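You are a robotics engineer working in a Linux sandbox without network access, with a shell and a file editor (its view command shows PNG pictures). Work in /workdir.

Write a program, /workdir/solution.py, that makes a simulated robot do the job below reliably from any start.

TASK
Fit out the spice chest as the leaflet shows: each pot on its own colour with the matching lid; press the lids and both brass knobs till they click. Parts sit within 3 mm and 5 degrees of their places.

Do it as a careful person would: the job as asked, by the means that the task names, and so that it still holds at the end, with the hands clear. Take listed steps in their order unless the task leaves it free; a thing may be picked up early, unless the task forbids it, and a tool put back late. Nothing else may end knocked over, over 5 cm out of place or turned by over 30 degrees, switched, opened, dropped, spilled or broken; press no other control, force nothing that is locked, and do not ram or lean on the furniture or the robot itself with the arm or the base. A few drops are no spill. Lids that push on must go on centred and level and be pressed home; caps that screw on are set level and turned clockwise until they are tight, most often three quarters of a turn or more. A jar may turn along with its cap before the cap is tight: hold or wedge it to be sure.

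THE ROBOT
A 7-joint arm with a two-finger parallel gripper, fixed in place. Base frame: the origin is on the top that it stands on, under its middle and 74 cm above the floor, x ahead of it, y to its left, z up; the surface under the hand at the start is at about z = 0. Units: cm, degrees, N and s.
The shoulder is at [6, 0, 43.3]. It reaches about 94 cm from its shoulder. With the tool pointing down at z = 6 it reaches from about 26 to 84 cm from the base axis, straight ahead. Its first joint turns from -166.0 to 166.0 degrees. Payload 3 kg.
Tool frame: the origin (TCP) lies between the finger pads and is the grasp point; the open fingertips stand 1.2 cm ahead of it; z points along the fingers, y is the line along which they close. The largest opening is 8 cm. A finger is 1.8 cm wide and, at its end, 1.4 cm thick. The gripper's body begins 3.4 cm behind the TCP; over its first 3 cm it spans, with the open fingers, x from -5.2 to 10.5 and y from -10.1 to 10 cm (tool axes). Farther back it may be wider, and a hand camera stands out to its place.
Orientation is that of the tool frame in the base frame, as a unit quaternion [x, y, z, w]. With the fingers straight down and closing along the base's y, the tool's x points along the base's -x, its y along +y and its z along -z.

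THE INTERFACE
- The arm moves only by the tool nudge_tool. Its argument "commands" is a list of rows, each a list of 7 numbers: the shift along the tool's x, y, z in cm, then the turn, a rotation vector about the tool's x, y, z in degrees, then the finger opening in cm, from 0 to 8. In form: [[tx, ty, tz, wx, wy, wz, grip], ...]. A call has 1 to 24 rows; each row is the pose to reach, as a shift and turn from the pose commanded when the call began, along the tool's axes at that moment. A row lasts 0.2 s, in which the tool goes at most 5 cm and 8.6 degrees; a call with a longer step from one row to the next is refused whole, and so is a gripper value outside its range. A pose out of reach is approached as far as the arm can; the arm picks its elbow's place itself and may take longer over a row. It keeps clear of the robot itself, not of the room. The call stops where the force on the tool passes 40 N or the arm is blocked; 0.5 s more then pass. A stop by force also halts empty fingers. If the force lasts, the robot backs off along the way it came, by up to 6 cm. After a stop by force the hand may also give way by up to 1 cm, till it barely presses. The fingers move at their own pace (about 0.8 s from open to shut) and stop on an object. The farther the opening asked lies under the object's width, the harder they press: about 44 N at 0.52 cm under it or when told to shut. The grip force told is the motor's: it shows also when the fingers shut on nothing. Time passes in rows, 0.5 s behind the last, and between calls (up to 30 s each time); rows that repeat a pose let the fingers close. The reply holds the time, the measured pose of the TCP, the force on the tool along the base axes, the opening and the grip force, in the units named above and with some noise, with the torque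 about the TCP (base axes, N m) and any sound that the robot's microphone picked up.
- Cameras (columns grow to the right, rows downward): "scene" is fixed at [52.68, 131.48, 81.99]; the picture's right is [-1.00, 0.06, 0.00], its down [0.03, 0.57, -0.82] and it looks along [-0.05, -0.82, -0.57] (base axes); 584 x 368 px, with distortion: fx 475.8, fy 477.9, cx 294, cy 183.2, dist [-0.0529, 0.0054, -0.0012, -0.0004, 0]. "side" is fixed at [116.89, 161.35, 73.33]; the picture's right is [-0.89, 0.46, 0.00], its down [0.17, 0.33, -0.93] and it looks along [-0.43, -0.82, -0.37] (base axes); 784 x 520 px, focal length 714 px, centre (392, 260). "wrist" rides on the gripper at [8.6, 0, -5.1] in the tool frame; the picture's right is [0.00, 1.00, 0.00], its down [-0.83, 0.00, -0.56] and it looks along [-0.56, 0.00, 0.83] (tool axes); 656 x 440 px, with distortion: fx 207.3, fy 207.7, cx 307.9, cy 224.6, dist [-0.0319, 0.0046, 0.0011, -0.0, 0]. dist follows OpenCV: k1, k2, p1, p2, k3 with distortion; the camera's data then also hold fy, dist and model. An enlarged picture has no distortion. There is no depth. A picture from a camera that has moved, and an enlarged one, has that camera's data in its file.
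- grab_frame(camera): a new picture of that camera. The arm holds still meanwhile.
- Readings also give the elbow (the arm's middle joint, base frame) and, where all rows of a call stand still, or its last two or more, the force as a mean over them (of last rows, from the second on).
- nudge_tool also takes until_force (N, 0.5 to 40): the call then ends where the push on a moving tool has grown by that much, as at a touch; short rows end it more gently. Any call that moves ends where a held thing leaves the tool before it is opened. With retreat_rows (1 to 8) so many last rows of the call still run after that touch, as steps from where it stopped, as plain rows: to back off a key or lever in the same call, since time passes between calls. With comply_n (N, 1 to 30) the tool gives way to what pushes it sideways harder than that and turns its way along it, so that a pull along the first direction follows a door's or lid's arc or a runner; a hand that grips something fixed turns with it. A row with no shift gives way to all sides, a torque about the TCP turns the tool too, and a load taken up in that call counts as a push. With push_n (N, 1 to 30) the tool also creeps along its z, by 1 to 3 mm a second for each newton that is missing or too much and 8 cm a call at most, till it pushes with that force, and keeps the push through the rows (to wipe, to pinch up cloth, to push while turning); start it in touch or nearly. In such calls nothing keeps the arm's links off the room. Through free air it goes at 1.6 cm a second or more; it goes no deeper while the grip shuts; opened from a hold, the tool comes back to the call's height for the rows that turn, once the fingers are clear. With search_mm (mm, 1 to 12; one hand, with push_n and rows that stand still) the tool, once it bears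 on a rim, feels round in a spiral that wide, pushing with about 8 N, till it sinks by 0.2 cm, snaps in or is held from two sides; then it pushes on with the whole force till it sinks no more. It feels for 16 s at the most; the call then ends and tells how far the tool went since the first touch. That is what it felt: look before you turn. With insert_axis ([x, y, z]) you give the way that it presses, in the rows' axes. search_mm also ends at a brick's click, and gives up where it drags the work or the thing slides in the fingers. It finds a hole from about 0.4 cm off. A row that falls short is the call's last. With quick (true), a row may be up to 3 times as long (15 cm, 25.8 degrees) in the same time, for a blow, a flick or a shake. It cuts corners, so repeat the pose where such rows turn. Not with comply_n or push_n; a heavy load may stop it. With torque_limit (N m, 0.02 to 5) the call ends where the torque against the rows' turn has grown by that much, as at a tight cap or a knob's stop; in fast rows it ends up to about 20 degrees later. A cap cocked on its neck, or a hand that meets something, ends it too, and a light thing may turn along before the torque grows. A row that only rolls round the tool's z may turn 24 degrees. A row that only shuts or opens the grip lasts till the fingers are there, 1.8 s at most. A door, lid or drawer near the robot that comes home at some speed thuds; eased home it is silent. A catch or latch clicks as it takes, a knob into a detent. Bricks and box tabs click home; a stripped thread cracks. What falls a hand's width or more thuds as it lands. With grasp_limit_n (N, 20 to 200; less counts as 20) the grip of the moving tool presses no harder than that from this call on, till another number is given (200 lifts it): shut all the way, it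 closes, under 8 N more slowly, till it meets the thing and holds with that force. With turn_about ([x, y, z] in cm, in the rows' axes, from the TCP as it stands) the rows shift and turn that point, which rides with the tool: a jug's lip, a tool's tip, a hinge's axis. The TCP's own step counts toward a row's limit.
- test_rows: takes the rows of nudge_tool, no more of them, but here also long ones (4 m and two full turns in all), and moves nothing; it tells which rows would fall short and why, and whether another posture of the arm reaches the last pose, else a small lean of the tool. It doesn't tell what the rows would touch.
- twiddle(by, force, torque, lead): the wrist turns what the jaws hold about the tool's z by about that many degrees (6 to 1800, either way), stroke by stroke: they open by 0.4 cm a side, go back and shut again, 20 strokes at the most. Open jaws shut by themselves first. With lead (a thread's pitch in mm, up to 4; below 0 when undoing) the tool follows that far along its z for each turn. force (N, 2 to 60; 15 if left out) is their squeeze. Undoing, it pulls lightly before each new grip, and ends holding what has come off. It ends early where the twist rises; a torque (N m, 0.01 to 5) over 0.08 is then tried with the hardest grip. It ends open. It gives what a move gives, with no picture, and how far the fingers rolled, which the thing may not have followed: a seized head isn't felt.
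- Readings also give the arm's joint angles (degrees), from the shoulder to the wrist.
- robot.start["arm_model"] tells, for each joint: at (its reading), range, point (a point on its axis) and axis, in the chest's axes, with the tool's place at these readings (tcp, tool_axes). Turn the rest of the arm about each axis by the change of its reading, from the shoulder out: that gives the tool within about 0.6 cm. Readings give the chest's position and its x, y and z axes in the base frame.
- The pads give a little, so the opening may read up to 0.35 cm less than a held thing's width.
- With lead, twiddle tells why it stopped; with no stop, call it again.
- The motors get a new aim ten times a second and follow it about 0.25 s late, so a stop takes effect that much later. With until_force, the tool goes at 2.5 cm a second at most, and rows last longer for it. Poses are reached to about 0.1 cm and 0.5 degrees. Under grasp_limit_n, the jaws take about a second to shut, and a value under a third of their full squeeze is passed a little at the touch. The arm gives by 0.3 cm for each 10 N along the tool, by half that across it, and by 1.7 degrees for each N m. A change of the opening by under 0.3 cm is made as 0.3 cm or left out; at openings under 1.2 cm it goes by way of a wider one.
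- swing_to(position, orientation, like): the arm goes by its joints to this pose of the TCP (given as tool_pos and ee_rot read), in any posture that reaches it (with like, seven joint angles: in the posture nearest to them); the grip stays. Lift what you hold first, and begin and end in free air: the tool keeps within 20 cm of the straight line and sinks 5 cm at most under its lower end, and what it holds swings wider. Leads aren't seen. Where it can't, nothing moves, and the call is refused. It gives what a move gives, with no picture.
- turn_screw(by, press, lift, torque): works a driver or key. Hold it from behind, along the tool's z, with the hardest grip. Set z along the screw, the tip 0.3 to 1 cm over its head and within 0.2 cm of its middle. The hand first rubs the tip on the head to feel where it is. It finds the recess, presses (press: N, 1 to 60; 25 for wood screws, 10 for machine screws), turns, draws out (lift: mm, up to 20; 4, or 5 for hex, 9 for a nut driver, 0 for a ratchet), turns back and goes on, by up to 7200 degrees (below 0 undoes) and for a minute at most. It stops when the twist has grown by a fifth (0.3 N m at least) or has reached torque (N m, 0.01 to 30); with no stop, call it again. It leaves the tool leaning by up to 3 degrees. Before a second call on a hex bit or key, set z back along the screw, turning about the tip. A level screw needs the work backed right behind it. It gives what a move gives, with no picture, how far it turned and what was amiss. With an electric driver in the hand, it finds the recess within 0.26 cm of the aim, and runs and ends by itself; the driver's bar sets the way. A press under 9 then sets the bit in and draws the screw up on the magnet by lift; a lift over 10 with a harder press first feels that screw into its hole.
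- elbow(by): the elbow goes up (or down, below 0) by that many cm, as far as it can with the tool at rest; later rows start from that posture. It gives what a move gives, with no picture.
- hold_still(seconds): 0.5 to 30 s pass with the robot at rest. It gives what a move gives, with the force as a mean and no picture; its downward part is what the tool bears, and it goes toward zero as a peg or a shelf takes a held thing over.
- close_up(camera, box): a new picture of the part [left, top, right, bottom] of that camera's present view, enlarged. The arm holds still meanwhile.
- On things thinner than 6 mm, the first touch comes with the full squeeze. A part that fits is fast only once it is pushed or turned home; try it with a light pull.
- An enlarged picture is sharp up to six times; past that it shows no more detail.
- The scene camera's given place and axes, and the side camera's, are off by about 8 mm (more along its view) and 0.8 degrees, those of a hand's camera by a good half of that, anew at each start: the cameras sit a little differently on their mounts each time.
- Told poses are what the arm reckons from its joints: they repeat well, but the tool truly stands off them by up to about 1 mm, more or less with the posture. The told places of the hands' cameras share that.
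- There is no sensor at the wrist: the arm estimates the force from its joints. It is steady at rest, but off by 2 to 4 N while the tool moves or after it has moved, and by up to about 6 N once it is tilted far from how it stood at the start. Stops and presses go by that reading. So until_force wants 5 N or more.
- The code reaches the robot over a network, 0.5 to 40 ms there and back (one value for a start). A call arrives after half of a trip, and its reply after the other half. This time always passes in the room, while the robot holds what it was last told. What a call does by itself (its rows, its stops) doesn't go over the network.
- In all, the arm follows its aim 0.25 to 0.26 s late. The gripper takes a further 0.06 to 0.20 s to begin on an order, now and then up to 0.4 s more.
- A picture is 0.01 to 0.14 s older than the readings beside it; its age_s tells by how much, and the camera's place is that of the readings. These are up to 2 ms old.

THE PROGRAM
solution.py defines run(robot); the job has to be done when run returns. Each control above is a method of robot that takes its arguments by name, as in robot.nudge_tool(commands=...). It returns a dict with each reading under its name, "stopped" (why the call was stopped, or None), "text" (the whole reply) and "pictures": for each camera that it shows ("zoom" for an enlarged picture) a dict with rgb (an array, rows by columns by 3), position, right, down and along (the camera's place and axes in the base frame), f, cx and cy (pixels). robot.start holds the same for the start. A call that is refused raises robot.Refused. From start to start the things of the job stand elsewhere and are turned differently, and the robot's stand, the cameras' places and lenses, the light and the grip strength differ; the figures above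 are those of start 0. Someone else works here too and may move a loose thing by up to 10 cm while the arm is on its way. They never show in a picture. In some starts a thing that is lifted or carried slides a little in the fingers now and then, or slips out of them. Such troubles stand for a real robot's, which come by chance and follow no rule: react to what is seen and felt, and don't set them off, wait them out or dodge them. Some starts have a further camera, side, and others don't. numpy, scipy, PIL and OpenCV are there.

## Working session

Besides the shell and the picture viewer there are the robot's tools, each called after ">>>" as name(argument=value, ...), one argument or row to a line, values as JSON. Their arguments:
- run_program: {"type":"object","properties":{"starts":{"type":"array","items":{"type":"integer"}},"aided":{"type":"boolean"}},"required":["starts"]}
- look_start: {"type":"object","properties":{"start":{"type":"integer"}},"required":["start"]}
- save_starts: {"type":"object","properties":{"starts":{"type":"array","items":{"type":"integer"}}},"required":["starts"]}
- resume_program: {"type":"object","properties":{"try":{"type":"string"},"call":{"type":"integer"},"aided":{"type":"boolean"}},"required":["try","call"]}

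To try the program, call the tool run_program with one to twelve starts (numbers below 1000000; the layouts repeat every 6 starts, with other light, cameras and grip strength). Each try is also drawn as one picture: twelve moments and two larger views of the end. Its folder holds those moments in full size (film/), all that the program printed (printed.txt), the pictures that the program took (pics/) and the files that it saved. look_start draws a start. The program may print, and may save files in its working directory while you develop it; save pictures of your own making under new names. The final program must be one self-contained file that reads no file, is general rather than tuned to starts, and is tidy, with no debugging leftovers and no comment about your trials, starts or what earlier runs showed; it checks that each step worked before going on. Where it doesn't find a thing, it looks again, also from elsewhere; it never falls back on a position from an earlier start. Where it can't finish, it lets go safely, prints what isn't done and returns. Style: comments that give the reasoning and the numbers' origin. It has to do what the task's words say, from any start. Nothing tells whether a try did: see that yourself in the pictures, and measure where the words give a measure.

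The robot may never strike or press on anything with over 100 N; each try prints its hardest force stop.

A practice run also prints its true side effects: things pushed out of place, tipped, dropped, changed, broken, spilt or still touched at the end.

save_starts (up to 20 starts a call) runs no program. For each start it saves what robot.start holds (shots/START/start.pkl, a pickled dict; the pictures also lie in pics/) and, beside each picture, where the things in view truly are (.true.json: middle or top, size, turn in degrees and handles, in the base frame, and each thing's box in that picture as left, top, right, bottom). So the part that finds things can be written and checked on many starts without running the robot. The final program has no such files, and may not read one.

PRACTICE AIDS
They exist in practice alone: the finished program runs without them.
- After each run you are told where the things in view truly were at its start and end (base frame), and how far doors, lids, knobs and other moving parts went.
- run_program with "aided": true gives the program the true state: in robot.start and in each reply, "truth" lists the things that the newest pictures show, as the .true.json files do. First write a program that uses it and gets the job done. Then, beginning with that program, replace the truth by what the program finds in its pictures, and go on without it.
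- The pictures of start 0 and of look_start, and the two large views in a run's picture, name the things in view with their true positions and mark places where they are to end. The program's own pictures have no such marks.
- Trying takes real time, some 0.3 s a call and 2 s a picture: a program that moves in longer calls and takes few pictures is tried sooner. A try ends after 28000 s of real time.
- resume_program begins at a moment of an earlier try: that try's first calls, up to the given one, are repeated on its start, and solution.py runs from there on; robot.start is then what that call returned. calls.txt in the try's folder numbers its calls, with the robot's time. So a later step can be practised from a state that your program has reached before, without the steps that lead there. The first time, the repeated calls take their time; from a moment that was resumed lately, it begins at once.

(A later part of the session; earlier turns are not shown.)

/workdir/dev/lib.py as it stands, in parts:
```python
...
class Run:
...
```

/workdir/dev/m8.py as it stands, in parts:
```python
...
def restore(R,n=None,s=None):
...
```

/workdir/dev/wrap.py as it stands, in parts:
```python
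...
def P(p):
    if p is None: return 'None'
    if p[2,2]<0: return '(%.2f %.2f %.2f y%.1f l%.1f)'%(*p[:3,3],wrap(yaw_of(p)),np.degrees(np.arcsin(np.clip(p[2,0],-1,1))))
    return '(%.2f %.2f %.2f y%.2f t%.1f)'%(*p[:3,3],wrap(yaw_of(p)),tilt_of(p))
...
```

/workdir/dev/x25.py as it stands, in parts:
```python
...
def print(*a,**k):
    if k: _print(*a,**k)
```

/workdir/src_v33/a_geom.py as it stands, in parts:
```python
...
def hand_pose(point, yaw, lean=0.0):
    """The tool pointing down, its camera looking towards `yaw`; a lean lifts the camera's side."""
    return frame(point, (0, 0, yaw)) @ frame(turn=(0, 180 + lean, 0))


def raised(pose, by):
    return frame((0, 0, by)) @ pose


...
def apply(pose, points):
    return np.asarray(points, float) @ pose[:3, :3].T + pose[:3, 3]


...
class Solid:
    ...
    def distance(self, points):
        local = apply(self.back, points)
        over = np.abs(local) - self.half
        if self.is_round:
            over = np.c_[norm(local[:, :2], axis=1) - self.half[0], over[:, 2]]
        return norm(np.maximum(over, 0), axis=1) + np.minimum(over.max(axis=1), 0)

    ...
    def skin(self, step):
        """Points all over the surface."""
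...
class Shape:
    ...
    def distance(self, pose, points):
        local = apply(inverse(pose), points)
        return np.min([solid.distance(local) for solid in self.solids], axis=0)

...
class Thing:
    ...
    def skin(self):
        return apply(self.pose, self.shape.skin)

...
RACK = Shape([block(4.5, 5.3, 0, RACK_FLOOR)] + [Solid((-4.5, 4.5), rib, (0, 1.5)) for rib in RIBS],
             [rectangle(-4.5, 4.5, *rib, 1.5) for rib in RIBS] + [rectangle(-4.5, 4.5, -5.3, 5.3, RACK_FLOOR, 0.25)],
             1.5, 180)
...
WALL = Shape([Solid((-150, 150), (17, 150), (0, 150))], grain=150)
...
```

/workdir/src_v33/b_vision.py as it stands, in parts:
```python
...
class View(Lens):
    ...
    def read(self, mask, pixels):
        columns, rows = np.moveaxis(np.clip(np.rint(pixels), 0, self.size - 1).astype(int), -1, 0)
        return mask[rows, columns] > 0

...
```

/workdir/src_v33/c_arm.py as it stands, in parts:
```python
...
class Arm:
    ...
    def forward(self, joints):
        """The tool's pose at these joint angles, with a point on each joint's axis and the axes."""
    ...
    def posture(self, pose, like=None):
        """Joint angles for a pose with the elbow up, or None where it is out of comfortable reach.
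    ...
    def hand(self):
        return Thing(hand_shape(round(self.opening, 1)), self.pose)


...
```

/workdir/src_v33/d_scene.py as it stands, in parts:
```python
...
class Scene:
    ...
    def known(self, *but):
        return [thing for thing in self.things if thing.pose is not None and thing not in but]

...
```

```bash
cd /workdir; cat src/c_arm.py; cat dev/wrap.py; cat fn.sh
```

```text
# --------------------------------------------------------------------------------------- arm

class Trouble(Exception):
    """A step didn't work out, but may be tried again."""


class Cramped(Trouble):
    """The hand can't get at a part."""


class Missing(Exception):
    """A part wasn't found from any outlook."""


class Arm:
    """The robot's controls, in terms of poses."""

    def __init__(self, robot):
        self.robot = robot
        model, chest = robot.start["arm_model"], np.array(robot.start["chest position"])
        self.zero, self.limits = np.array(model["at"]), np.array(model["range"])
        self.points = np.array(model["point"]) + chest
        self.axes = model["axis"] / norm(model["axis"], axis=1, keepdims=True)
        self.tcp = frame(model["tcp"] + chest,
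                         Rotation.from_matrix(np.transpose(model["tool_axes"])).as_rotvec(degrees=True))
        self.shoulder = self.points[0] * (1, 1, 0)
        self.clicked = False
        self.note(robot.start)
        self.grip = min(self.opening, 8.0)

    def note(self, reply, aim=None):
        """Keeps a reply's readings and the commanded pose, from which rows count. Tells whether the aim was reached."""
        self.pose = frame(reply["tool_pos"], Rotation.from_quat(reply["ee_rot"]).as_rotvec(degrees=True))
        self.joints, self.force = np.array(reply["joint angles"]), np.array(reply["force"])
        self.opening = reply["opening"]
        self.listen(reply)
        if "left the tool" in reply["text"]:       # the fingers may still be closing
            self.opening = self.robot.hold_still(seconds=1.5)["opening"]
        arrived = aim is not None and not reply["stopped"] and "out of reach" not in reply["text"]
        self.aim = aim if arrived else self.pose
        return arrived

    def listen(self, reply):
        self.clicked |= any(sound in str(reply.get("heard")) for sound in ("snap", "click"))

    def forward(self, joints):
        """The tool's pose at these joint angles, with a point on each joint's axis and the axes."""
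        link, points, axes = np.eye(4), [], []
        for point, axis, angle in zip(self.points, self.axes, joints - self.zero):
            points.append(apply(link, point))
            axes.append(link[:3, :3] @ axis)
            turn = frame(turn=axis * angle)
            turn[:3, 3] = point - turn[:3, :3] @ point
            link = link @ turn
        return link @ self.tcp, np.array(points), np.array(axes)

    def posture(self, pose, like=None):
        """Joint angles for a pose with the elbow up, or None where it is out of comfortable reach.

        The wrist turns more than once round; it is kept in mid range, or wound up as in `like`.
        """
        bearing = heading(pose[:3, 3] - self.shoulder)
        low, high = self.limits[:, 0] + 3, self.limits[:, 1] - 3
        low[3] = 32                            # the elbow is straight at 27, and near that it can't steer
        wrist = self.limits[6].mean() if like is None else like[6]
        joints = np.array([bearing, 20, 0, 120, 0, 40, wrist + wrap(bearing - yaw_of(pose) - wrist)])
        ease = np.array([1, 1, 0.2, 1, 1, 1, 1])           # the third joint would tip the elbow sideways
        for _ in range(40):
            tool, points, axes = self.forward(joints)
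            # A turn counts as the arc that it makes at the wrist's distance, 20 cm.
            miss = np.r_[pose[:3, 3] - tool[:3, 3], 20 * tool[:3, :3] @ np.radians(offset(tool, pose)[3:])]
            if norm(miss) < 0.02:
                return joints
            rates = np.r_[np.cross(axes, tool[:3, 3] - points).T, 20 * axes.T] * ease
            step = np.degrees(rates.T @ np.linalg.solve(rates @ rates.T + np.eye(6), miss)) * ease
            joints = np.clip(joints + step * min(1, 20 / np.abs(step).max()), low, high)
        return None

    def strain(self, pose):
        """How awkward a pose is: a nearly shut elbow or a twisted forearm lets the arm drift into odd postures."""
        joints = self.posture(pose)
        if joints is None:
            return np.inf
        folded, twisted = max(0, joints[3] - 154) / 5, joints[4] / 30
        return folded ** 2 + twisted ** 2 + abs(joints[6] - self.limits[6].mean()) / 500

    def swing(self, pose, joints=None):
        """Goes to a pose by turning all joints evenly. Tells whether it got there."""
        joints = self.posture(pose) if joints is None else joints
        if joints is None:
            raise Trouble("it is out of reach")
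        halfway = (self.joints + joints) / 2
        middle = self.forward(halfway)[0]
        # An arc that strays far from the straight line is refused, so it is made in halves.
        if norm((middle - (self.pose + pose) / 2)[:3, 3]) < 10:
            place, turn = pose[:3, 3].tolist(), Rotation.from_matrix(pose[:3, :3]).as_quat().tolist()
            try:
                return self.note(self.robot.swing_to(position=place, orientation=turn, like=joints.tolist()), pose)
            except self.robot.Refused:
                if np.abs(joints - self.joints).max() < 20:
                    raise
        return self.swing(middle, halfway) and self.swing(pose, joints)

    def rows(self, poses):
        return [[*offset(self.aim, pose).tolist(), float(self.grip)] for pose in poses]

    def move(self, *corners, pace=3.0, **options):
        """Goes through the poses in straight lines, by `pace` cm a row at most. Tells whether it got there."""
        path = []
        for start, end in zip((self.aim, *corners), corners):
            step = offset(start, end)
            count = int(max(norm(step[:3]) / pace, norm(step[3:]) / 7)) + 1
            path += [start @ frame(step[:3] * k / count, step[3:] * k / count) for k in range(1, count + 1)]
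        for first in range(0, len(path), 24):
            poses = path[first:first + 24]
            if not self.note(self.robot.nudge_tool(commands=self.rows(poses), **options), poses[-1]):
                return False
        return True

    def settle(self, pose):
        """Comes to a pose in free air. The joints stick in small steps, but a slow descent ends true to 0.2 mm."""
        if self.move(raised(pose, 0.5), pace=0.5, until_force=15):
            self.move(pose, pose, pace=0.1, until_force=15)
        self.aim = self.pose                   # so the next move makes good whatever is missing

    def can_reach(self, pose):
        return "would fall short" not in self.robot.test_rows(commands=self.rows([pose]))

    def set_grip(self, grip, **options):
        self.grip = grip
        return self.move(self.aim, **options)

    @property
    def hand(self):
        return Thing(hand_shape(round(self.opening, 1)), self.pose)


class Camera:
    """The hand camera. `error` leads from its told pose to its true one."""

    def __init__(self, arm):
        self.arm, self.error = arm, np.eye(4)
        self.whole = arm.robot.start["pictures"]["wrist"]
        self.told_mount = inverse(arm.pose) @ self.told(self.whole)

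    @staticmethod
    def told(picture):
        axes = np.transpose([picture["right"], picture["down"], picture["along"]])
        return frame(picture["position"], Rotation.from_matrix(axes).as_rotvec(degrees=True))

    @property
    def mount(self):
        return self.told_mount @ self.error

    @property
    def eye(self):
        return (self.arm.pose @ self.mount)[:3, 3]

    def look(self, points=None):
        """A new picture, enlarged to the points if any are given."""
        lens = Lens(self.whole, self.arm.pose @ self.mount)
        box = None
        if points is not None:
            pixels = lens.project(points)
            low, high = pixels.min(axis=0), pixels.max(axis=0)
            # Past six times an enlarged picture gains no detail.
            half = max(1.4 * ((high - low) / lens.size).max(), 1 / 6) * lens.size / 2
            if half[0] < 0.4 * lens.size[0]:
                middle = np.clip((low + high) / 2, half, lens.size - half)
                box = np.r_[middle - half, middle + half].astype(int).tolist()
        robot = self.arm.robot
        reply = robot.close_up(camera="wrist", box=box) if box else robot.grab_frame(camera="wrist")
        self.arm.listen(reply)
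        picture = reply["pictures"]["zoom" if box else "wrist"]
        return View(picture, self.told(picture) @ self.error, self.arm.hand)

    def calibrate(self, sightings):
        """Finds the error that makes all views agree on one level base, and returns the base's pose.

        Each sighting is a view and the pose that the base seemed to have in it.
        """
        points, start = BASE.edges[::12, :3], sightings[0][1]

        def base(values):
            return upright(*start[:2, 3], 0, yaw_of(start)) @ upright(*values[6:])

        def misses(values):
            rows = []
            for view, seeming in sightings:
                seen = apply(inverse(view.camera) @ seeming, points)
                due = apply(inverse(self.told(view.picture) @ frame(values[:3], values[3:6])) @ base(values), points)
                rows.append(seen / norm(seen, axis=1, keepdims=True) * norm(due, axis=1, keepdims=True) - due)
            return np.ravel(rows)

        def weighed(values):
            # A view is good to 0.4 mm, the camera's told pose to 5 mm and half a degree, the table's height to 1 mm.
            return np.r_[misses(values) / 0.04 / len(points) ** 0.5,
                         values[:6] / (0.4, 0.4, 0.7, 0.45, 0.45, 0.45), values[8] / 0.1]

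        values = least_squares(weighed, np.zeros(10)).x
        if misses(values).std() > 0.08:
            raise Trouble("the views of the base don't agree")
        self.error = frame(values[:3], values[3:6])
        return base(values)

# ======== dev wrapper
import pickle, time, traceback, os
np.set_printoptions(precision=2, suppress=True, linewidth=220)
def log(*a):
    if a[0] in('TROUBLE','CRAMPED'): _dump()
    with open('log.txt','a') as f: print(*a,file=f)
def P(p):
    if p is None: return 'None'
    if p[2,2]<0: return '(%.2f %.2f %.2f y%.1f l%.1f)'%(*p[:3,3],wrap(yaw_of(p)),np.degrees(np.arcsin(np.clip(p[2,0],-1,1))))
    return '(%.2f %.2f %.2f y%.2f t%.1f)'%(*p[:3,3],wrap(yaw_of(p)),tilt_of(p))
def Q(s,p):
    if p is None: return 'None'
    a=p[:3,0] if s.period else p[:3,2]
    return '(%.1f %.1f %.1f h%.0f e%.0f t%.0f)'%(*s.middle(p),heading(a),np.degrees(np.arcsin(np.clip(a[2],-1,1))),tilt_of(p))
_ji=Job.__init__
def _jinit(self,r):
    global _J; _J=self; _ji(self,r)
Job.__init__=_jinit
def _dump():
    S=_J.scene; pickle.dump(dict(things=[(t.name,_nm(t.shape),t.pose,t.fallen,t in S.fitted) for t in S.things],table=S.table,woods=S.woods,error=S.camera.error,failed=_J.planner.failed,joints=S.arm.joints,pose=S.arm.pose,opening=S.arm.opening),open('state%d.pkl'%_R.n,'wb'))
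def _nm(s): return next((k for k,v in globals().items() if v is s),'?')
_V=[]; _F=[]
_vi=View.__init__
def _vinit(self,picture,camera,hand):
    _vi(self,picture,camera,hand); self.n=len(_V)
    _V.append(dict({k:v for k,v in picture.items() if k!='rgb'},png=cv2.imencode('.png',picture['rgb'])[1],camera=camera,tool=hand.pose,opening=_R.op))
View.__init__=_vinit
def _wrapfit(_fit):
  def fit(view,shape,pose,*a,**k):
    r=_fit(view,shape,pose,*a,**k)
    who=[f.name for f in traceback.extract_stack(limit=4)][:-1]; who=[w for w in who if w[0]!='<'][-1]
    if who=='best': who=[f.name for f in traceback.extract_stack(limit=6)[:-1] if f.name[0]!='<'][-2]
    if who=='best_fit' or who=='fit_held' and _fit.__name__=='fit' or who in('fit_tumbled','search_fallen','improved'): return r
    kk=dict(zip(('give','reach','others','pivot'),a),**k); kk['others']=[(_nm(o.shape),o.pose) for o in kk.get('others',())]
    _F.append((view.n,_nm(shape),pose,kk,tuple(r),who))
    if not(who in('fit_held','fit_held_divider','fit_resting') or who in('search','sight_base') and (view.dist.any() or who=='sight_base') or who=='review' and (r[1]>.45 or r[2]<.8)): log('   fit v%d'%view.n,who,_nm(shape),P(r[0]),'s%.2f v%.2f'%r[1:],'d',offset(pose,r[0]))
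    return r
  return fit
fit=_wrapfit(fit); best_fit=_wrapfit(best_fit)
_ft=fit_tumbled
def fit_tumbled(view,shape,pose,others):
    r=_ft(view,shape,pose,others); _F.append((view.n,_nm(shape),pose,dict(others=[(_nm(o.shape),o.pose) for o in others]),tuple(r),'tumbled')); return r
class _Rob:
    def __init__(s,r): s.r=r; s.start=r.start; s.Refused=r.Refused; s.op=8; s.n=0
    def __getattr__(s,name):
        def f(**k):
            s.n+=1
            try: r=getattr(s.r,name)(**k)
            except s.Refused as e: log('  #%d REFUSED'%s.n,name,e); raise
            if 'tool_pos' in r and name not in('grab_frame','close_up'):
                s.op=r['opening']; p=frame(r['tool_pos'],Rotation.from_quat(r['ee_rot']).as_rotvec(degrees=True))
                ex={a:b for a,b in r.items() if not a.startswith(('joints allow','mean ','stop')) and a not in('stopped','text','time_s','tool_pos','ee_rot','force','moment','opening','gripper_force','joint angles','elbow','chest position','chest axes','pictures','truth')}
                log('  #%d'%s.n,name[:5],len(k.get('commands',())),{a:b for a,b in k.items() if a not in('commands','position','orientation','like')} or '',P(p),'F',r['force'],'M',r['moment'],'op',r['opening'],r['gripper_force'],'t',r['time_s'],np.round(r['joint angles']).astype(int) if name=='swing_to' else '',(r['stopped'] or '').replace('stopped in ','').replace('the force on the tool changed by as much','touch')[:44],ex or '')
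                with open('texts.txt','a') as g: print('#%d'%s.n,r['text'],file=g)
            elif name=='test_rows': log('  #%d test'%s.n,r['text'][:150])
            return r
        return f
_run=run
def run(robot):
    global _R
    _R=_Rob(robot); t=time.time()
    try: _run(_R)
    except Exception: log(traceback.format_exc()); print(traceback.format_exc().splitlines()[-1])
    log('real %.0f cpu %.0f views %d'%(time.time()-t,time.process_time(),len(_V)))
    for i in range(0,len(_V),20): pickle.dump(_V[i:i+20],open('views%03d.pkl'%i,'wb'))
    pickle.dump(_F,open('fits.pkl','wb'))
_print=print; _seen=set()
def print(*a,**k):
    if k or a not in _seen: _print(*a,**k)
    if not k: _seen.add(a)
f () 
{ 
    sed -n "$2p" runs/${RUN:-025}_start$1/log.txt | grep -v "inspect BASE\|locate BASE\|way [0-9]\|test every\|^   turned" | sed -E 's/ F \[.*\] op/ op/; s/ t [0-9.]+ / /; s/\{.until_force.: ([0-9]+)[.0]*\}/u\1/; s/([0-9]\.[0-9])[0-9]([ )])/\1\2/g; s/ +/ /g' | cut -c1-${3:-130}
}
g () 
{ 
    sed -n "$2p" runs/${RUN}_start$1/log.txt | grep -v "firm \|way [0-9]\|test every" | sed -E 's/ M \[[^]]*\]//; s/ t [0-9.]+ / /; s/\{.until_force.: ([0-9]+)[.0]*\}/u\1/; s/ +/ /g; s/as was asked.*commande//' | cut -c1-${3:-150}
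}
```

```bash
cd /workdir; cat dev/lib.py | head -60; cat dev/p2.py | head -30; cat src/d_scene.py
```

```text
import pickle,time,json,sys,glob
exec(''.join(open(f).read() for f in sorted(glob.glob('/workdir/src/*.py'))))
from mlib import save
np.set_printoptions(precision=2,suppress=True,linewidth=200)
def P(p):
    if p[2,2]<0: return '(%.2f %.2f %.2f y%.1f l%.1f)'%(*p[:3,3],wrap(yaw_of(p)),np.degrees(np.arcsin(p[2,0])))
    return '(%.2f %.2f %.2f y%.2f t%.1f)'%(*p[:3,3],wrap(yaw_of(p)),tilt_of(p))
def Q(s,p):
    if p is None: return 'None'
    a=p[:3,0] if s.period else p[:3,2]
    return '(%.1f %.1f %.1f h%.0f e%.0f t%.0f)'%(*s.middle(p),heading(a),np.degrees(np.arcsin(np.clip(a[2],-1,1))),tilt_of(p))
def log(*a): print(*a)
View.n=0
class Run:
    def __init__(s,d):
        s.d=sorted(glob.glob(f'/workdir/runs/*_start{d}'))[-1] if '_' not in str(d) else '/workdir/runs/'+d
        s.c={}; s.F=[] if '/019_' in s.d else pickle.load(open(s.d+'/fits.pkl','rb'))
    def view(s,n):
        k=n//20*20
        if k not in s.c: s.c[k]=pickle.load(open(s.d+'/views%03d.pkl'%k,'rb'))
        p=s.c[k][n-k]; return View(dict(p,rgb=cv2.imdecode(p['png'],1)),p['camera'],Thing(hand_shape(round(p['opening'],1)),p['tool']))
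    def args(s,f): return dict(f[3],others=[Thing(globals()[a],b) for a,b in f[3]['others']])
def draw(v,items,txt='',gain=1.3):
    im=np.clip(v.rgb*gain,0,255).astype(np.uint8)
    for sh,p,t,oth in items:
        e=sh.outline(p,v.eye); e=e[v.shows(e[:,:3],oth)]
        for u in v.project(e[:,:3]): cv2.circle(im,(int(round(u[0])),int(round(u[1]))),0 if v.dist.any() else 1,(0,255,255),-1)
        cv2.putText(im,t,tuple(int(a) for a in v.project(p[:3,3])),0,.5,(255,0,255))
    cv2.putText(im,txt,(4,16),0,.6,(255,255,0),2)
    return im
import lib
from lib import *
def setup(s):
    class Rb: start=pickle.load(open(f'../shots/{s}/start.pkl','rb')); Refused=KeyError
    job=Job(Rb); S=job.scene
    T={(t['name'],str(t['centre'])):t for c in glob.glob(f'../shots/{s}/pics/*.true.json') for t in json.load(open(c))['things']}.values()
    sh=iter(S.dividers[1:])
    for t in T:
        n=t['name']; yaw=[v for k,v in t.items() if 'yaw' in k or 'turn' in k][0]
        th=S.base if 'base' in n else S.cover if 'cover' in n else S.dividers[0] if 'long' in n else next(sh) if 'short' in n else (S.lids if 'lid' in n else S.pots)[n.split()[0]]
        th.pose=upright(*t['centre'][:2],.5*('divider' in n),yaw)
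    S.rack.pose=upright(*np.mean([d.middle for d in S.dividers],0)[:2],0,yaw_of(S.dividers[0].pose)); S.things.append(S.rack); S.woods=[(.72,0)]
    S.table=cv2.convexHull(np.vstack([(0,0,0)]+[t.skin for t in S.known(S.stand)])[:,:2].astype(np.float32))
    return job,S
if __name__=='__main__':
  job,S=setup(4)
  for th,lies in ((S.dividers[0],[(0,90),(0,60),(0,180)]),(S.dividers[1],[(0,90),(0,-90)]),(S.pots['red'],[(90,0),(180,0)]),(S.lids['red'],[(180,0),(146,0)]),(S.knobs[0],[(90,0),(180,0)])):
    old=th.pose
    for a in lies:
        th.pose=upright(56,-8,0,np.random.uniform(0,360))@th.shape.lying(*a); out=[]
        for k in range(4):
            t=time.time(); p=job.planner.turn_up(th)
            if p.seat is None: out.append('NONE'); break
            out.append('c%.1f l%.0f>l%.0f t%.0f x%.1f %.0fs'%(p.cost,*(np.degrees(np.arcsin(q[2,0])) for q in (th.pose@p.grasp,p.seat@p.grasp)),tilt_of(p.seat),p.seat[2,0],time.time()-t)); th.pose=p.seat
            if tilt_of(p.seat)<70: break
        print(th.name,a,out)
    th.pose=old


# ------------------------------------------------------------------------------------- scene

# The leaflet's order of the colours, with each one's red, green and blue against a mid grey.
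COLOURS = {"brown": (0.85, 0.5, 0.35), "yellow": (1.6, 1.15, 0.2), "red": (1.4, 0.3, 0.25),
           "black": (0.35, 0.35, 0.35), "green": (0.4, 0.85, 0.35), "white": (1.7, 1.6, 1.5)}

# The range of a part's hues, from the dividers' wood. A sheen takes up to 0.5 off that wood's warmth;
# teak is less green by 0.11 or more, and brass is both warmer and greener.
HUES = {LONG: [(-0.5, -0.055), (0.2, 0.055)], KNOB: [(0, -0.03), (4, 1.5)]}
HUES[SHORT] = HUES[LONG]

FACES = {POT: ring(1.5, 3.0), LID: ring(1.6, 0.9)}      # where a pot's or lid's colour is read

# Where the survey looks from: bearing from the work, distance from the shoulder's axis, lean.
# Far out it keeps to the work's own bearing, since walls may stand to either side.
OUTLOOKS = [(0, 48, 22), (8, 73, 12), (-35, 38, 30), (-70, 38, 30), (25, 38, 30), (-4, 74, 8),
            (0, 36, 40), (20, 70, 15), (-45, 45, 15), (65, 38, 30)]
OUTLOOK_HEIGHT = 31                           # over the leaflet's top, which is at 27


def tint(rgb, grey=1.0):
    """Brightness and two measures of hue against a grey; a sheen shortens these, but keeps their direction."""
    red, green, blue = np.log(np.divide(rgb, grey) + 0.1)
    hue = np.array([red - green, (red + green) / 2 - blue])
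    return np.r_[np.max([red, green, blue]), hue / (norm(hue) + 0.25)]


def name_colours(tints, colours):
    """The best way to give each tint another of the colours."""
    costs = [[norm(seen - tint(COLOURS[colour])) ** 2 for colour in colours] for seen in tints]
    return [colours[column] for column in linear_sum_assignment(costs)[1]]


def read_tint(view, pose, face, grey, lightness=1.0):
    """The tint of a face against the grey round it, which takes out the light's strength and cast."""
    face, grey = (np.median(view.colours(apply(pose, edges[:, :3])), axis=0) for edges in (face, grey))
    return tint(face, (grey + 1) / lightness)


def sight_base(view, middle, span):
    """The pose that the base seems to have to a camera that may sit 2 cm off along its view."""
    found = best(fit(view, BASE, guess, FREE, 0.8)
                 for foot in (-1.8, -0.9, 0, 0.9, 1.8) for guess in guesses(view, BASE, middle, span, foot, 2))
    if found.score:
        found = fit(view, BASE, found.pose, FREE, 0.3)
    return found.pose if found.score > PLAIN and found.shown > 0.6 else None


class Scene:
    """Where the things are, and the ways of finding that out."""

    def __init__(self, arm):
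        self.arm, self.camera = arm, Camera(arm)
        self.stand, self.leaflet = Thing(STAND, np.eye(4)), Thing(LEAFLET, name="leaflet")
        self.base, self.cover, self.rack = Thing(BASE, name="base"), Thing(COVER, name="cover"), Thing(RACK)
        self.dividers = [Thing(LONG, name="long divider"), Thing(SHORT, name="first short divider"),
                         Thing(SHORT, name="second short divider")]
        self.pots = {colour: Thing(POT, name=f"{colour} pot") for colour in COLOURS}
        self.lids = {colour: Thing(LID, name=f"{colour} lid") for colour in COLOURS}
        self.knobs = [Thing(KNOB, name="first knob"), Thing(KNOB, name="second knob")]
        self.pins = [Thing(PIN, name="pin"), Thing(PIN, name="pin")]
        # Large things come first, so that their details aren't taken for small ones.
        self.parts = [self.cover, *self.dividers, *self.lids.values(), *self.pots.values(), *self.knobs]
        self.things = [self.stand, self.base, *self.pins, self.leaflet, *self.parts]
        self.fitted = self.base.riders = [*self.pins]
        self.bearing, self.spots = 0.0, {}
        self.wall = self.table = None
        self.woods = []                       # the dividers' hues
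        self.tints = {}                       # of the pots and lids that are found but not yet told apart

    def known(self, *but):
        return [thing for thing in self.things if thing.pose is not None and thing not in but]

    def missing(self):
        return [thing for thing in self.things if thing.pose is None]

    def before(self, thing):
        """The things that may hide some of this one from the camera."""
        points, eye = thing.skin[::3], self.camera.eye
        return [other for other in self.known(thing) if other.shape.hides(other.pose, points, eye, 1.2).any()]

    def lose(self, thing):
        thing.lost_at, thing.pose = thing.middle, None
        self.tints.pop(thing, None)
        if thing in self.fitted:
            self.fitted.remove(thing)

    def lift(self, thing):
        """Notes that a thing leaves its place."""
        thing.fallen = False
        if thing in self.fitted:
            self.fitted.remove(thing)

    def inland(self, points):
        """How far points lie within the outline of all that stood on the table, where there surely is table."""
        return np.array([cv2.pointPolygonTest(self.table, point[:2].tolist(), True) for point in points])

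    def free_spots(self, thing):
        """A few roomy spots of bare table, the best first."""
        points = self.base.middle * (1, 1, 0) + around(50, 2)
        points = points[self.inland(points) > 0]
        room = np.min([self.inland(points) + 12] + [other.distance(points) for other in self.known(thing)], axis=0)
        # A leaning hand takes up some 16 cm, and the arm is most at ease 45 cm from its shoulder.
        merit = np.minimum(room, 16) - ((norm(points - self.arm.shoulder, axis=1) - 45) / 8) ** 2
        spots = []
        for index in np.argsort(-merit):
            if merit[index] > merit.max() - 7 and all(apart(spot, frame(points[index])) > 7 for spot in spots):
                spots.append(frame(points[index]))
        return spots[:5]

    # Looking about

    def overlook(self, bearing, distance, lean):
        """Rises straight up, swings to an outlook and takes a picture there."""
        arm, bearing = self.arm, np.clip(bearing, -110, 110)       # the stand's post is at 138
        if arm.pose[2, 3] < OUTLOOK_HEIGHT - 1:
            arm.move(raised(arm.aim, OUTLOOK_HEIGHT - arm.aim[2, 3]))
        pose = hand_pose(arm.shoulder + distance * toward(bearing) + OUTLOOK_HEIGHT * UP, bearing, lean)
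        for _ in range(10):
            if self.wall and self.wall.distance(apply(pose, arm.hand.shape.skin)).min() < 0:
                pose = frame(-3 * toward(bearing)) @ pose
        arm.swing(pose)
        return self.camera.look()

    def outlook_at(self, point, turn=0):
        """The outlook nearest to a point, or that many degrees round the shoulder from it."""
        away = (point - self.arm.shoulder)[:2]
        distance = np.clip(norm(away), 38, 73)
        return heading(away) + turn, distance, np.interp(distance, (38, 73), (30, 12))

    def outlooks(self):
        return [(self.bearing + turn, distance, lean) for turn, distance, lean in OUTLOOKS]

    def find_base(self):
        """A first sighting of the base; the search starts where the room's camera is aimed."""
        room = self.arm.robot.start["pictures"]["scene"]
        aim = room["position"] - room["along"] * room["position"][2] / room["along"][2]
        self.bearing = heading(aim - self.arm.shoulder)
        for outlook in self.outlooks():
            view = self.overlook(*outlook)
            pose = sight_base(view, view.eye, 28)
            if pose is not None:
                return view, pose
        raise Trouble("the base isn't to be seen")

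    def calibrate(self):
        """Looks at the base from several sides. That shows how the camera sits, and the spots' colours."""
        def add(view):
            pose = sight_base(view, self.base.middle, 3)
            if pose is not None:
                sightings.append((view, nearest(BASE, pose, self.base.pose)))
                self.base.pose = self.camera.calibrate(sightings)

        sightings = [self.find_base()]
        self.base.pose = self.camera.calibrate(sightings)
        middle = self.base.pose[:3, 3]
        self.bearing = heading(middle - self.arm.shoulder)
        for turn in (-18, 18):
            add(self.overlook(*self.outlook_at(middle, turn)))
        for turn, lean, height in ((0, 0, 16), (-80, 20, 19), (0, 34, 17), (80, 20, 19), (160, 10, 18)):
            self.arm.swing(hand_pose(middle + height * UP, self.bearing + turn, lean))
            add(self.camera.look(self.base.skin))
        if len(sightings) < 7:
            raise Trouble("the base isn't where it was")
        tints = [np.median([read_tint(view, pose, ring(1.3, FLOOR, *spot), ring(2.3, FLOOR, *spot), 1.2)
                            for view, pose in sightings], axis=0) for spot in SPOTS]
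        self.spots = dict(zip(name_colours(tints, list(COLOURS)), SPOTS))
        for pin, side in zip(self.pins, SIDES):
            pin.pose = self.base.pose @ upright(side * PIN_X, 0, WALL_TOP + TAB)

    # Finding things

    def has_room(self, thing, pose, gap, *but):
        """Whether a thing at that pose would keep this far from all others."""
        points = apply(pose, [*thing.shape.skin, *(solid.pose[:3, 3] for solid in thing.shape.solids)])
        return all(other.distance(points).min() > gap for other in self.known(thing, *thing.riders, *but)
                   if apart(pose, other.pose) < thing.shape.radius + other.shape.radius + 6)

    def enter(self, thing, pose, view):
        thing.pose, thing.lead = pose, 0.02
        if thing.shape in FACES:
            self.tints[thing] = read_tint(view, pose, FACES[thing.shape], ring(4.5, 0))
        if thing.shape in DIVIDERS and not thing.fallen:
            face = apply(pose, line((-6, 0, 2.4), (6, 0, 2.4))[:, :3])
            self.woods.append(np.median(hues(view.colours(face)), axis=0))
        if thing is self.leaflet:
            self.wall = Thing(WALL, pose)
            self.things.append(self.wall)

    def search(self, view, shape):
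        """Finds missing things of one shape that stand in a picture; each is proved in an enlarged one."""
        foot, holders = (RACK_FLOOR, [self.rack]) if shape in DIVIDERS else (0, [])
        reach, least_shown = (1.5, 0.4) if shape is LEAFLET else (0.5, 0.7)
        fits = [fit(view, shape, guess, STANDING, reach, self.known())
                for guess in guesses(view, shape, view.eye, 34, foot, 20, self.known())]
        for pose, score, shown in sorted(fits, key=lambda found: -found.score):
            thing = next((thing for thing in self.missing() if thing.shape is shape), None)
            if thing and score > 0.3 and shown > least_shown and self.has_room(thing, pose, -0.15, *holders):
                points = apply(pose, shape.skin)
                wary = thing.fallen or shape in DIVIDERS and thing.lost_at is not None
                close = self.look_for(shape, points) if wary else self.camera.look(points)
                found = fit(close, shape, pose, others=self.known())
                if found.score > PLAIN:
                    self.enter(thing, found.pose, close)

    def see_fallen(self, view, thing):
        """Fits a thing that may lie any way up. Parts look much alike when turned over, so earlier looks count too."""
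        shape, others = thing.shape, self.before(thing)
        same = fit_tumbled(view, shape, thing.pose, others)
        turned = fit_tumbled(view, shape, shape.turned_over(same.pose), others)
        same = best([same, fit_tumbled(view, shape, shape.turned_over(turned.pose), others)])
        lead = notch_lead(view, shape, same.pose, others) if shape in DIVIDERS else same.score - turned.score
        lead += 0.7 * thing.lead + 0.01
        thing.lead, free = abs(lead), same if lead > 0 else turned
        free = free._replace(pose=shape.spun_level(free.pose))
        in_rack = self.rack.distance([thing.middle * (1, 1, 0)])[0] < 0.5
        resting = fit_resting(view, shape, free.pose, RACK_FLOOR * in_rack, others)
        log('   same v%d %.2f turned %.2f lead %.2f' % (view.n, same.score, turned.score, lead), 'free', Q(shape, free.pose), 'rest', Q(shape, resting.pose), '%.2f' % resting.score)
        lowest = shape.lowest(free.pose)
        borne = lowest > -1 and (lowest < 0.4 or not self.has_room(thing, free.pose, 1.2))
        alike = resting.score + 0.05 > free.score or is_near(free.pose, resting.pose)
        return resting if not borne or alike and self.has_room(thing, resting.pose, -0.4) else free

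    def look_for(self, shape, points):
        """An enlarged picture in which the known things lend a lost one no edges."""
        view = self.camera.look(points)
        if shape in HUES:
            view.keep_to(*(np.median(self.woods, axis=0) + HUES[shape]))
        # Without all that is near the rack's ribs, too little would be left of a small part that lies on them.
        things = self.known() if shape is POT else self.known(self.rack)
        view.ignore([thing for thing in things if thing in self.dividers or shape not in DIVIDERS])
        return view

    def prove_fallen(self, shape, pose):
        """Fits a fallen shape anew in a picture of its own."""
        thing = Thing(shape, pose)
        found = discounted(self.see_fallen(self.look_for(shape, thing.skin), thing))
        log('FALLEN', Q(shape, found.pose), 's%.2f v%.2f' % found[1:])
        return found if self.has_room(thing, found.pose, -1.5) else best([])

    def search_fallen(self, shape, middle):
        """The best fit of a shape that lies any way up within 9 cm of a point, on the table or on other things."""
        spots = np.array([middle + shift + floor * UP for shift in around(6, 5.7) for floor in (0, 2.5, 5, 7.5)])
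        gaps = [spots[:, 2]] + [thing.distance(spots) for thing in self.known(self.stand, self.leaflet)]
        view = self.look_for(shape, middle + ring(6 + 0.7 * shape.radius, 3)[:, :3])
        found = best(discounted(fit(view, shape, pose, TUMBLED, 0.6, self.before(Thing(shape, pose))))
                     for pose in fallen_guesses(view, shape, spots[np.min(gaps, axis=0) < 2.4], 3.3))
        return self.prove_fallen(shape, found.pose) if found.score > 0.35 else found

    def recover(self, thing):
        """Looks for a thing round where it was lost, then everywhere. A find has to hold from a second outlook."""
        thing.fallen, middle = True, thing.lost_at * (1, 1, 0)
        for outlook in [self.outlook_at(middle, turn) for turn in (0, -20, 20)] + self.outlooks():
            view, found = self.overlook(*outlook), best([])
            self.review(view)
            for place in middle + around(30 if thing.shape.period else 120, 15):       # only round things roll far
                if found.score < SURE and norm((place - view.eye)[:2]) < 28 and view.shows(place[None])[0]:
                    found = best([found, self.search_fallen(thing.shape, place)])
            if found.score > FAINT:
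                self.overlook(*max((self.outlook_at(found.pose[:3, 3], turn) for turn in (-8, 8)),
                                   key=lambda other: abs(other[0] - outlook[0])))
                found = self.prove_fallen(thing.shape, found.pose)
            if found.score > PLAIN:
                self.enter(thing, found.pose, self.camera.look(apply(found.pose, thing.shape.skin)))
                return

    def tell_apart(self, kind):
        """Pots and lids are entered as they come; comparing them all tells best which is which."""
        colours = [colour for colour, thing in kind.items() if thing.pose is None or thing in self.tints]
        found = [(self.tints.pop(thing), thing.pose, thing.fallen) for thing in kind.values() if thing in self.tints]
        for colour in colours:
            kind[colour].pose = None
        for colour, (_, pose, fallen) in zip(name_colours([row[0] for row in found], colours) if found else (), found):
            kind[colour].pose, kind[colour].fallen = pose, fallen

    def survey(self):
        """Looks for all that is missing, from one outlook after another."""
        if self.missing() and self.rack in self.things:
            self.follow_rack()
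        for thing in self.missing():
            if thing.fallen:
                self.recover(thing)
        for outlook in 2 * self.outlooks():
            if self.missing():
                view = self.overlook(*outlook)
                self.review(view)
                for shape in dict.fromkeys(thing.shape for thing in self.missing()):
                    self.search(view, shape)
        for thing in self.missing():
            if thing.lost_at is not None and not thing.fallen:     # it may have been knocked over
                self.recover(thing)
        self.tell_apart(self.pots)
        self.tell_apart(self.lids)
        if self.missing():
            raise Missing(f"the {self.missing()[0].name} isn't to be seen")
        if self.table is None:
            middle = np.mean([divider.middle for divider in self.dividers], axis=0)
            self.rack.pose = upright(*middle[:2], 0, yaw_of(self.dividers[0].pose))
            self.things.append(self.rack)
            points = np.vstack([(0, 0, 0)] + [thing.skin for thing in self.known(self.stand, self.wall)])
            self.table = cv2.convexHull(points[:, :2].astype(np.float32))

    # Keeping track

    def locate(self, thing, give=None):
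        """Corrects a thing's pose from a new picture. False if that ought to show it there, but doesn't."""
        view = self.camera.look(thing.skin)
        if thing.fallen and not give:
            found = self.see_fallen(view, thing)
        else:
            reach = 0.8 * min(1, thing.shape.radius)       # else a thin thing's one side may pass for its other
            found = best_fit(view, thing.shape, thing.pose, give or STANDING, reach, self.before(thing))
        if is_there(thing.shape, found):
            thing.shift_to(found.pose)
        return is_there(thing.shape, found) or found.shown <= HIDDEN

    def review(self, view):
        """Strikes out the loose parts that a picture ought to show but doesn't."""
        for thing in self.known(*self.fitted):
            if thing in self.parts and apart(thing.pose, view.camera) < 30:
                found = fit(view, thing.shape, thing.pose, others=self.before(thing))
                if found.shown > 0.8 and not is_there(thing.shape, found) and not self.locate(thing):
                    self.lose(thing)

    def follow_rack(self):
        """Looks where the rack is. It is loose, so a divider that tips on its way out can drag it along."""
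        rack = self.rack
        self.overlook(*self.outlook_at(rack.middle))
        view = self.camera.look(apply(rack.pose, ring(10, 0)[:, :3]))
        found = best(fit(view, RACK, guess, others=self.before(rack))
                     for guess in [rack.pose, *guesses(view, RACK, rack.middle, 11, 0, 8)])
        log('RACK v%d' % view.n, P(found.pose), '%.2f' % found.score, offset(rack.pose, nearest(RACK, found.pose, rack.pose)))
        if found.score > FAINT:
            rack.pose = found.pose

    def confirm(self, thing):
        """Makes sure that a thing stands level in the chest, and notes exactly where."""
        if not self.locate(thing):
            thing.fallen = True
            self.lose(thing)
            raise Trouble(f"the {thing.name} doesn't sit in its place")

    def inspect(self):
        """Looks from above where the chest stands now, and whether its pots and lids still sit in it."""
        top = self.cover if self.cover in self.fitted else self.base
        view = self.overlook(*self.outlook_at(top.middle))
        found = best(fit(view, top.shape, guess, reach=0.8)
                     for guess in [top.pose, *guesses(view, top.shape, top.middle, 14, top.pose[2, 3], 3)])
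        self.base.shift_to(nearest(top.shape, found.pose, top.pose) @ inverse(top.pose) @ self.base.pose)
        if not self.locate(top):
            raise Trouble("the chest isn't where it was")
        closed = [pot for lid in self.lids.values() for pot in lid.riders]
        in_view = [thing for thing in self.fitted if thing.shape in FACES and thing not in closed and top is self.base]
        for thing in in_view:
            self.confirm(thing)
```

View /workdir/runs/034_start58/film.png

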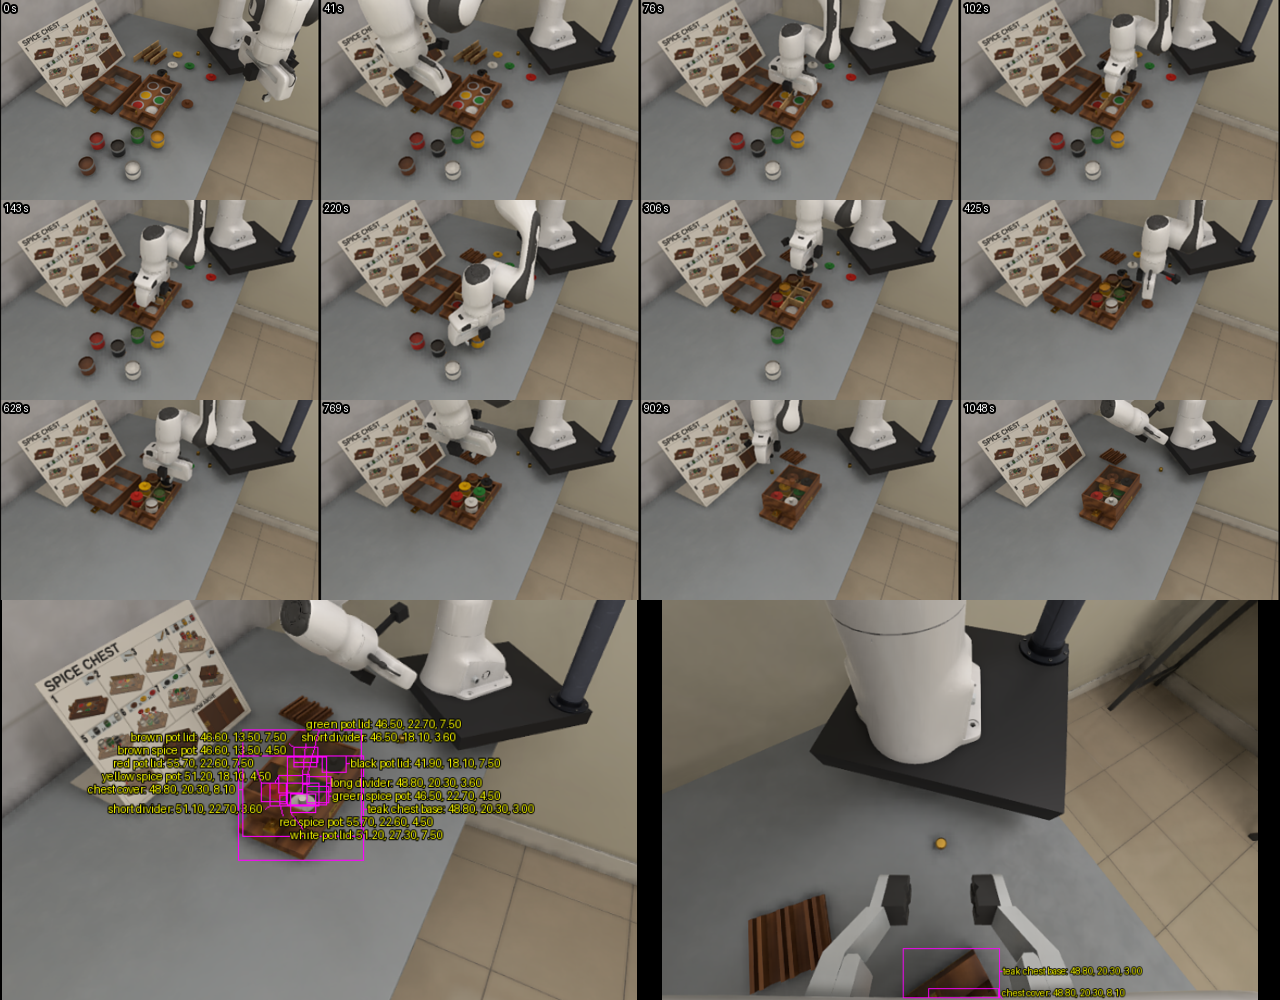

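```bash
cd /workdir/dev; cat > n1.py <<'EOF'
from m8 import *
R=Run('034_start58')
for n in (0,2):
    job,S=restore(R,n); arm=S.arm
    if n==0:
        for t in S.known(): print(t.name or 'x',P(t.pose),end='; ')
        print()
    goal=raised(hand_pose((53.05,-0.25,2.18),30,54),7)
    things=S.known(S.knobs[1]); skin=arm.hand.shape.skin[::3]
    def gaps(j):
        p=apply(arm.forward(j)[0],skin); return np.array([p[:,2].min()]+[t.distance(p).min() for t in things])
    names=['table']+[t.name or ('wall' if t.shape is WALL else 'rack' if t.shape is RACK else 'stand') for t in things]
    last=arm.posture(goal); print(arm.joints,last)
    G=np.array([gaps(j) for j in np.linspace(arm.joints,last,7)])
    for i,nm in enumerate(names):
        if G[:,i].min()<6: print(nm,G[:,i])
EOF
python3 n1.py; grep -n "WALL =" -B8 -A4 ../src/a_geom.py
```

```text
x (0.00 0.00 0.00 y0.00 t0.0); base (48.84 20.41 -0.03 y44.87 t0.0); pin (39.96 11.54 4.57 y44.87 t0.0); pin (57.70 29.23 4.57 y44.87 t0.0); leaflet (68.66 -0.66 -0.00 y-138.86 t0.0); cover (48.82 20.37 4.17 y44.62 t0.0); long divider (48.88 20.40 1.97 y44.94 t0.0); first short divider (46.52 18.15 1.97 y134.81 t0.0); second short divider (51.14 22.74 1.97 y134.86 t0.0); brown lid (46.67 13.59 6.37 y44.85 t0.0); yellow lid (51.27 18.16 6.37 y44.87 t0.0); red lid (55.77 22.75 6.37 y44.87 t0.0); black lid (41.97 18.20 6.37 y44.85 t0.0); green lid (46.57 22.81 6.37 y44.86 t0.0); white lid (51.23 27.41 6.37 y44.86 t0.0); brown pot (46.60 13.52 1.97 y44.83 t0.0); yellow pot (51.22 18.13 1.97 y44.87 t0.0); red pot (55.81 22.78 1.97 y44.86 t0.0); black pot (41.91 18.16 1.97 y44.85 t0.0); green pot (46.60 22.84 1.97 y44.86 t0.0); white pot (51.16 27.41 1.97 y44.87 t0.0); first knob (40.11 11.70 4.57 y44.87 t0.0); second knob (20.86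 7.72 4.25 y0.09 t0.8); x (68.66 -0.66 -0.00 y-138.86 t0.0); x (39.88 -9.94 0.00 y34.63 t0.0); 
[-67.2  81.3  53.8 145.6 -68.2  90.8  55.1] [  7.69  50.88  -0.5   97.83 -18.02  83.32 -11.91]
table [ 4.89  0.72 -2.16 -3.25 -2.24  1.38  7.75]
stand [ 4.44  4.71  7.37 11.75 18.17 26.51 35.12]
base [ 7.46  2.85 -0.04 -0.48  0.34  0.65  6.  ]
pin [ 6.89  1.7  -0.21  2.83  2.    5.   11.53]
leaflet [26.4  22.91 18.42 12.71  6.77  4.4   4.81]
cover [ 4.5  -0.44 -2.64 -1.76  0.6  -0.64  1.53]
long divider [8.91 3.61 1.08 4.53 4.01 5.85 9.83]
first short divider [12.43  6.51  2.41  1.77  5.64  3.85  5.49]
brown lid [ 8.6   2.07 -0.28  0.71  3.14  1.72  4.22]
yellow lid [12.02  5.38  1.97  3.21  7.18  5.48  5.68]
black lid [ 7.36  2.88  2.47  6.69  6.57  7.87 10.03]
green lid [11.61  6.46  5.58  9.14 11.43 10.46 11.07]
brown pot [ 8.83  2.75 -1.16  0.67  2.31  1.73  4.48]
yellow pot [12.25  5.6   2.12  3.29  7.27  5.57  5.85]
black pot [ 7.56  3.14  2.54  5.95  6.38  7.9  10.19]
green pot [11.89  6.73  5.75  9.24 11.09 10.54 11.21]
first knob [ 6.47  1.31 -0.63  2.49  1.6   4.54 10.84]
rack [10.69  6.37  1.25 -0.29 -0.25  1.38 12.77]
[-78.6  74.5  76.8 155.7 -49.5  99.9  57.1] [  7.69  50.88  -0.5   97.83 -18.02  83.32 -11.91]
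table [18.88 13.35  7.72  3.2   1.    2.3   7.75]
base [18.08 12.7   6.89  2.23  0.68  1.56  6.  ]
pin [17.48 12.22  5.5   1.11  0.1   2.   11.53]
leaflet [33.27 29.03 24.06 18.26 11.8   6.86  4.81]
cover [14.29  9.21  2.74 -1.63 -2.48 -2.36  1.53]
long divider [19.63 13.94  7.08  3.01  1.3   3.13  9.83]
first short divider [22.41 16.39  9.1   3.87  3.78  3.44  5.49]
brown lid [19.68 12.59  4.93  0.24 -0.05  0.14  4.22]
yellow lid [23.32 14.98  7.04  3.07  4.66  3.54  5.68]
black lid [17.57 11.74  5.57  2.45  1.52  5.01 10.03]
brown pot [19.86 13.26  5.91  0.78  0.12 -0.13  4.48]
yellow pot [23.56 15.66  7.8   3.33  4.82  3.67  5.85]
black pot [17.78 12.32  6.06  2.69  1.57  5.04 10.19]
first knob [17.06 11.79  5.09  0.65 -0.2   1.49 10.84]
rack [21.66 16.36 10.45  4.45  1.62  2.45 12.77]
357-            [ring(0.36, 1.28, count=12), ring(0.28, PIN_HEIGHT, count=24)], PIN_HEIGHT)
358-KNOB = Shape([cylinder(0.9, 0, 1.55), cylinder(0.7, 1.55, 1.75)],
359-             [ring(0.43, 0, count=16), ring(0.9, 0, count=32), ring(0.9, 1.55, count=32), ring(0.7, 1.75, count=32)],
360-             1.55, patch=((0.5, 0.5, -1), ring(0.45, 1, count=6)[:, :3], ring(2.2, 1, count=16)[:, :3]))
361-# The robot's stand: a round foot, the plate that overhangs the table, the arm's foot and a post.
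362-STAND = Shape([cylinder(12.5, 0, 6.5), Solid((-19, 14.7), (-13.2, 21), (6.5, 10.3)),
363-               cylinder(8.8, 10, 43, 6), cylinder(3, 10, 120, -13, 17)], grain=10)
364-# The leaflet stands at the back of the table, so all that lies behind it counts as wall.
365:WALL = Shape([Solid((-150, 150), (17, 150), (0, 150))], grain=150)
366-
367-# The ways a part can come to lie on a level top, as pitch and roll. At 146 a lid rests on rim and knob.
368-LIES = {POT: [(0, 0), (90, 0), (180, 0)], KNOB: [(0, 0), (90, 0), (180, 0)], LID: [(0, 0), (146, 0), (180, 0)],
369-        LONG: [(0, 0), (0, 90), (90, 0), (0, -90), (-90, 0), (180, 0)], COVER: [(0, 0)]}
```

```bash
cd /workdir; grep -n "^#\(595\|599\|601\|603\|605\|606\) " -A12 runs/034_start58/texts.txt | grep -i "^[0-9]*.#\|joint angles\|elbow" | cut -c1-330; sed -n 596,606p runs/034_start58/calls.txt | cut -c1-120
cat > solution.py <<'EOF'
def run(robot):
    print(robot.start["joint angles"], robot.start["elbow"], robot.start["tool_pos"])
    for by in (40, 40):
        try:
            r = robot.elbow(by=by)
            print(r["joint angles"], r["elbow"], r["tool_pos"], r["stopped"], r["text"][:300])
        except robot.Refused as e:
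            print("refused", e)
EOF
# how often does the elbow drift in the recent runs?
python3 - <<'EOF'
import re,glob
for d in sorted(glob.glob('/workdir/runs/034_*'))+sorted(glob.glob('/workdir/runs/027_*')):
    try: T=open(d+'/texts.txt').read()
    except: continue
    J=[[float(x) for x in m.split(',')] for m in re.findall(r'joint angles[^\[]*\[([^\]]*)\]',T)]
    print(d[-11:],len(J),'max|j3| %.0f'%max(abs(j[2]) for j in J),sum(abs(j[2])>15 for j in J),end=' | ')
EOF
```

```text
3627:#595 time_s: 950.2
3634-joint angles: [20.6, 34.7, 1.4, 152.2, 6.8, 47.4, 0.0]
3635-elbow: [29.09, 8.89, 64.6]
3638:#599 time_s: 956.5
3645-joint angles: [-71.3, 85.0, 43.9, 148.3, -79.8, 89.3, 56.9]
3646-elbow: [21.69, -28.49, 40.1]
3650:#601 time_s: 957.5
3658-joint angles: [-71.2, 85.0, 43.9, 148.3, -79.8, 89.3, 56.9]
3659-elbow: [21.69, -28.49, 40.1]
3663:#603 time_s: 959.1
3670-joint angles: [-67.2, 81.3, 53.8, 145.6, -68.2, 90.8, 55.1]
3671-elbow: [24.5, -26.89, 43.3]
3675:#605 time_s: 962.0
3682-joint angles: [-72.8, 76.7, 64.2, 151.9, -59.7, 94.7, 56.1]
3683-elbow: [22.39, -27.99, 47.09]
3687:#606 time_s: 965.4
3694-joint angles: [-78.6, 74.5, 76.8, 155.7, -49.5, 99.9, 57.1]
3695-elbow: [20.0, -28.82, 49.88]
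3699-#607 time_s: 967.4
596 950.2 s grab_frame
597 950.3 s close_up
598 950.6 s test_rows
599 956.5 s nudge_tool
600 956.5 s close_up
601 957.5 s nudge_tool
602 957.5 s close_up
603 959.1 s nudge_tool
604 959.1 s close_up
605 962.0 s nudge_tool
606 965.4 s nudge_tool
034_start52 359 max|j3| 9 0 | 034_start53 346 max|j3| 7 0 | 034_start54 338 max|j3| 18 3 | 034_start55 412 max|j3| 34 7 | 034_start56 337 max|j3| 10 0 | 034_start57 355 max|j3| 11 0 | 034_start58 329 max|j3| 80 28 | 034_start59 327 max|j3| 22 2 | 034_start60 304 max|j3| 17 3 | 034_start61 401 max|j3| 18 1 | 034_start62 309 max|j3| 8 0 | 034_start63 342 max|j3| 10 0 | 027_start28 375 max|j3| 10 0 | 027_start29 341 max|j3| 23 2 | 027_start30 340 max|j3| 20 3 | 027_start31 328 max|j3| 12 0 | 027_start32 345 max|j3| 10 0 | 027_start33 430 max|j3| 24 4 | 027_start34 392 max|j3| 10 0 | 027_start35 359 max|j3| 22 2 | 027_start36 322 max|j3| 9 0 | 027_start37 314 max|j3| 15 1 | 027_start38 333 max|j3| 9 0 | 027_start39 176 max|j3| 10 0 | 
```

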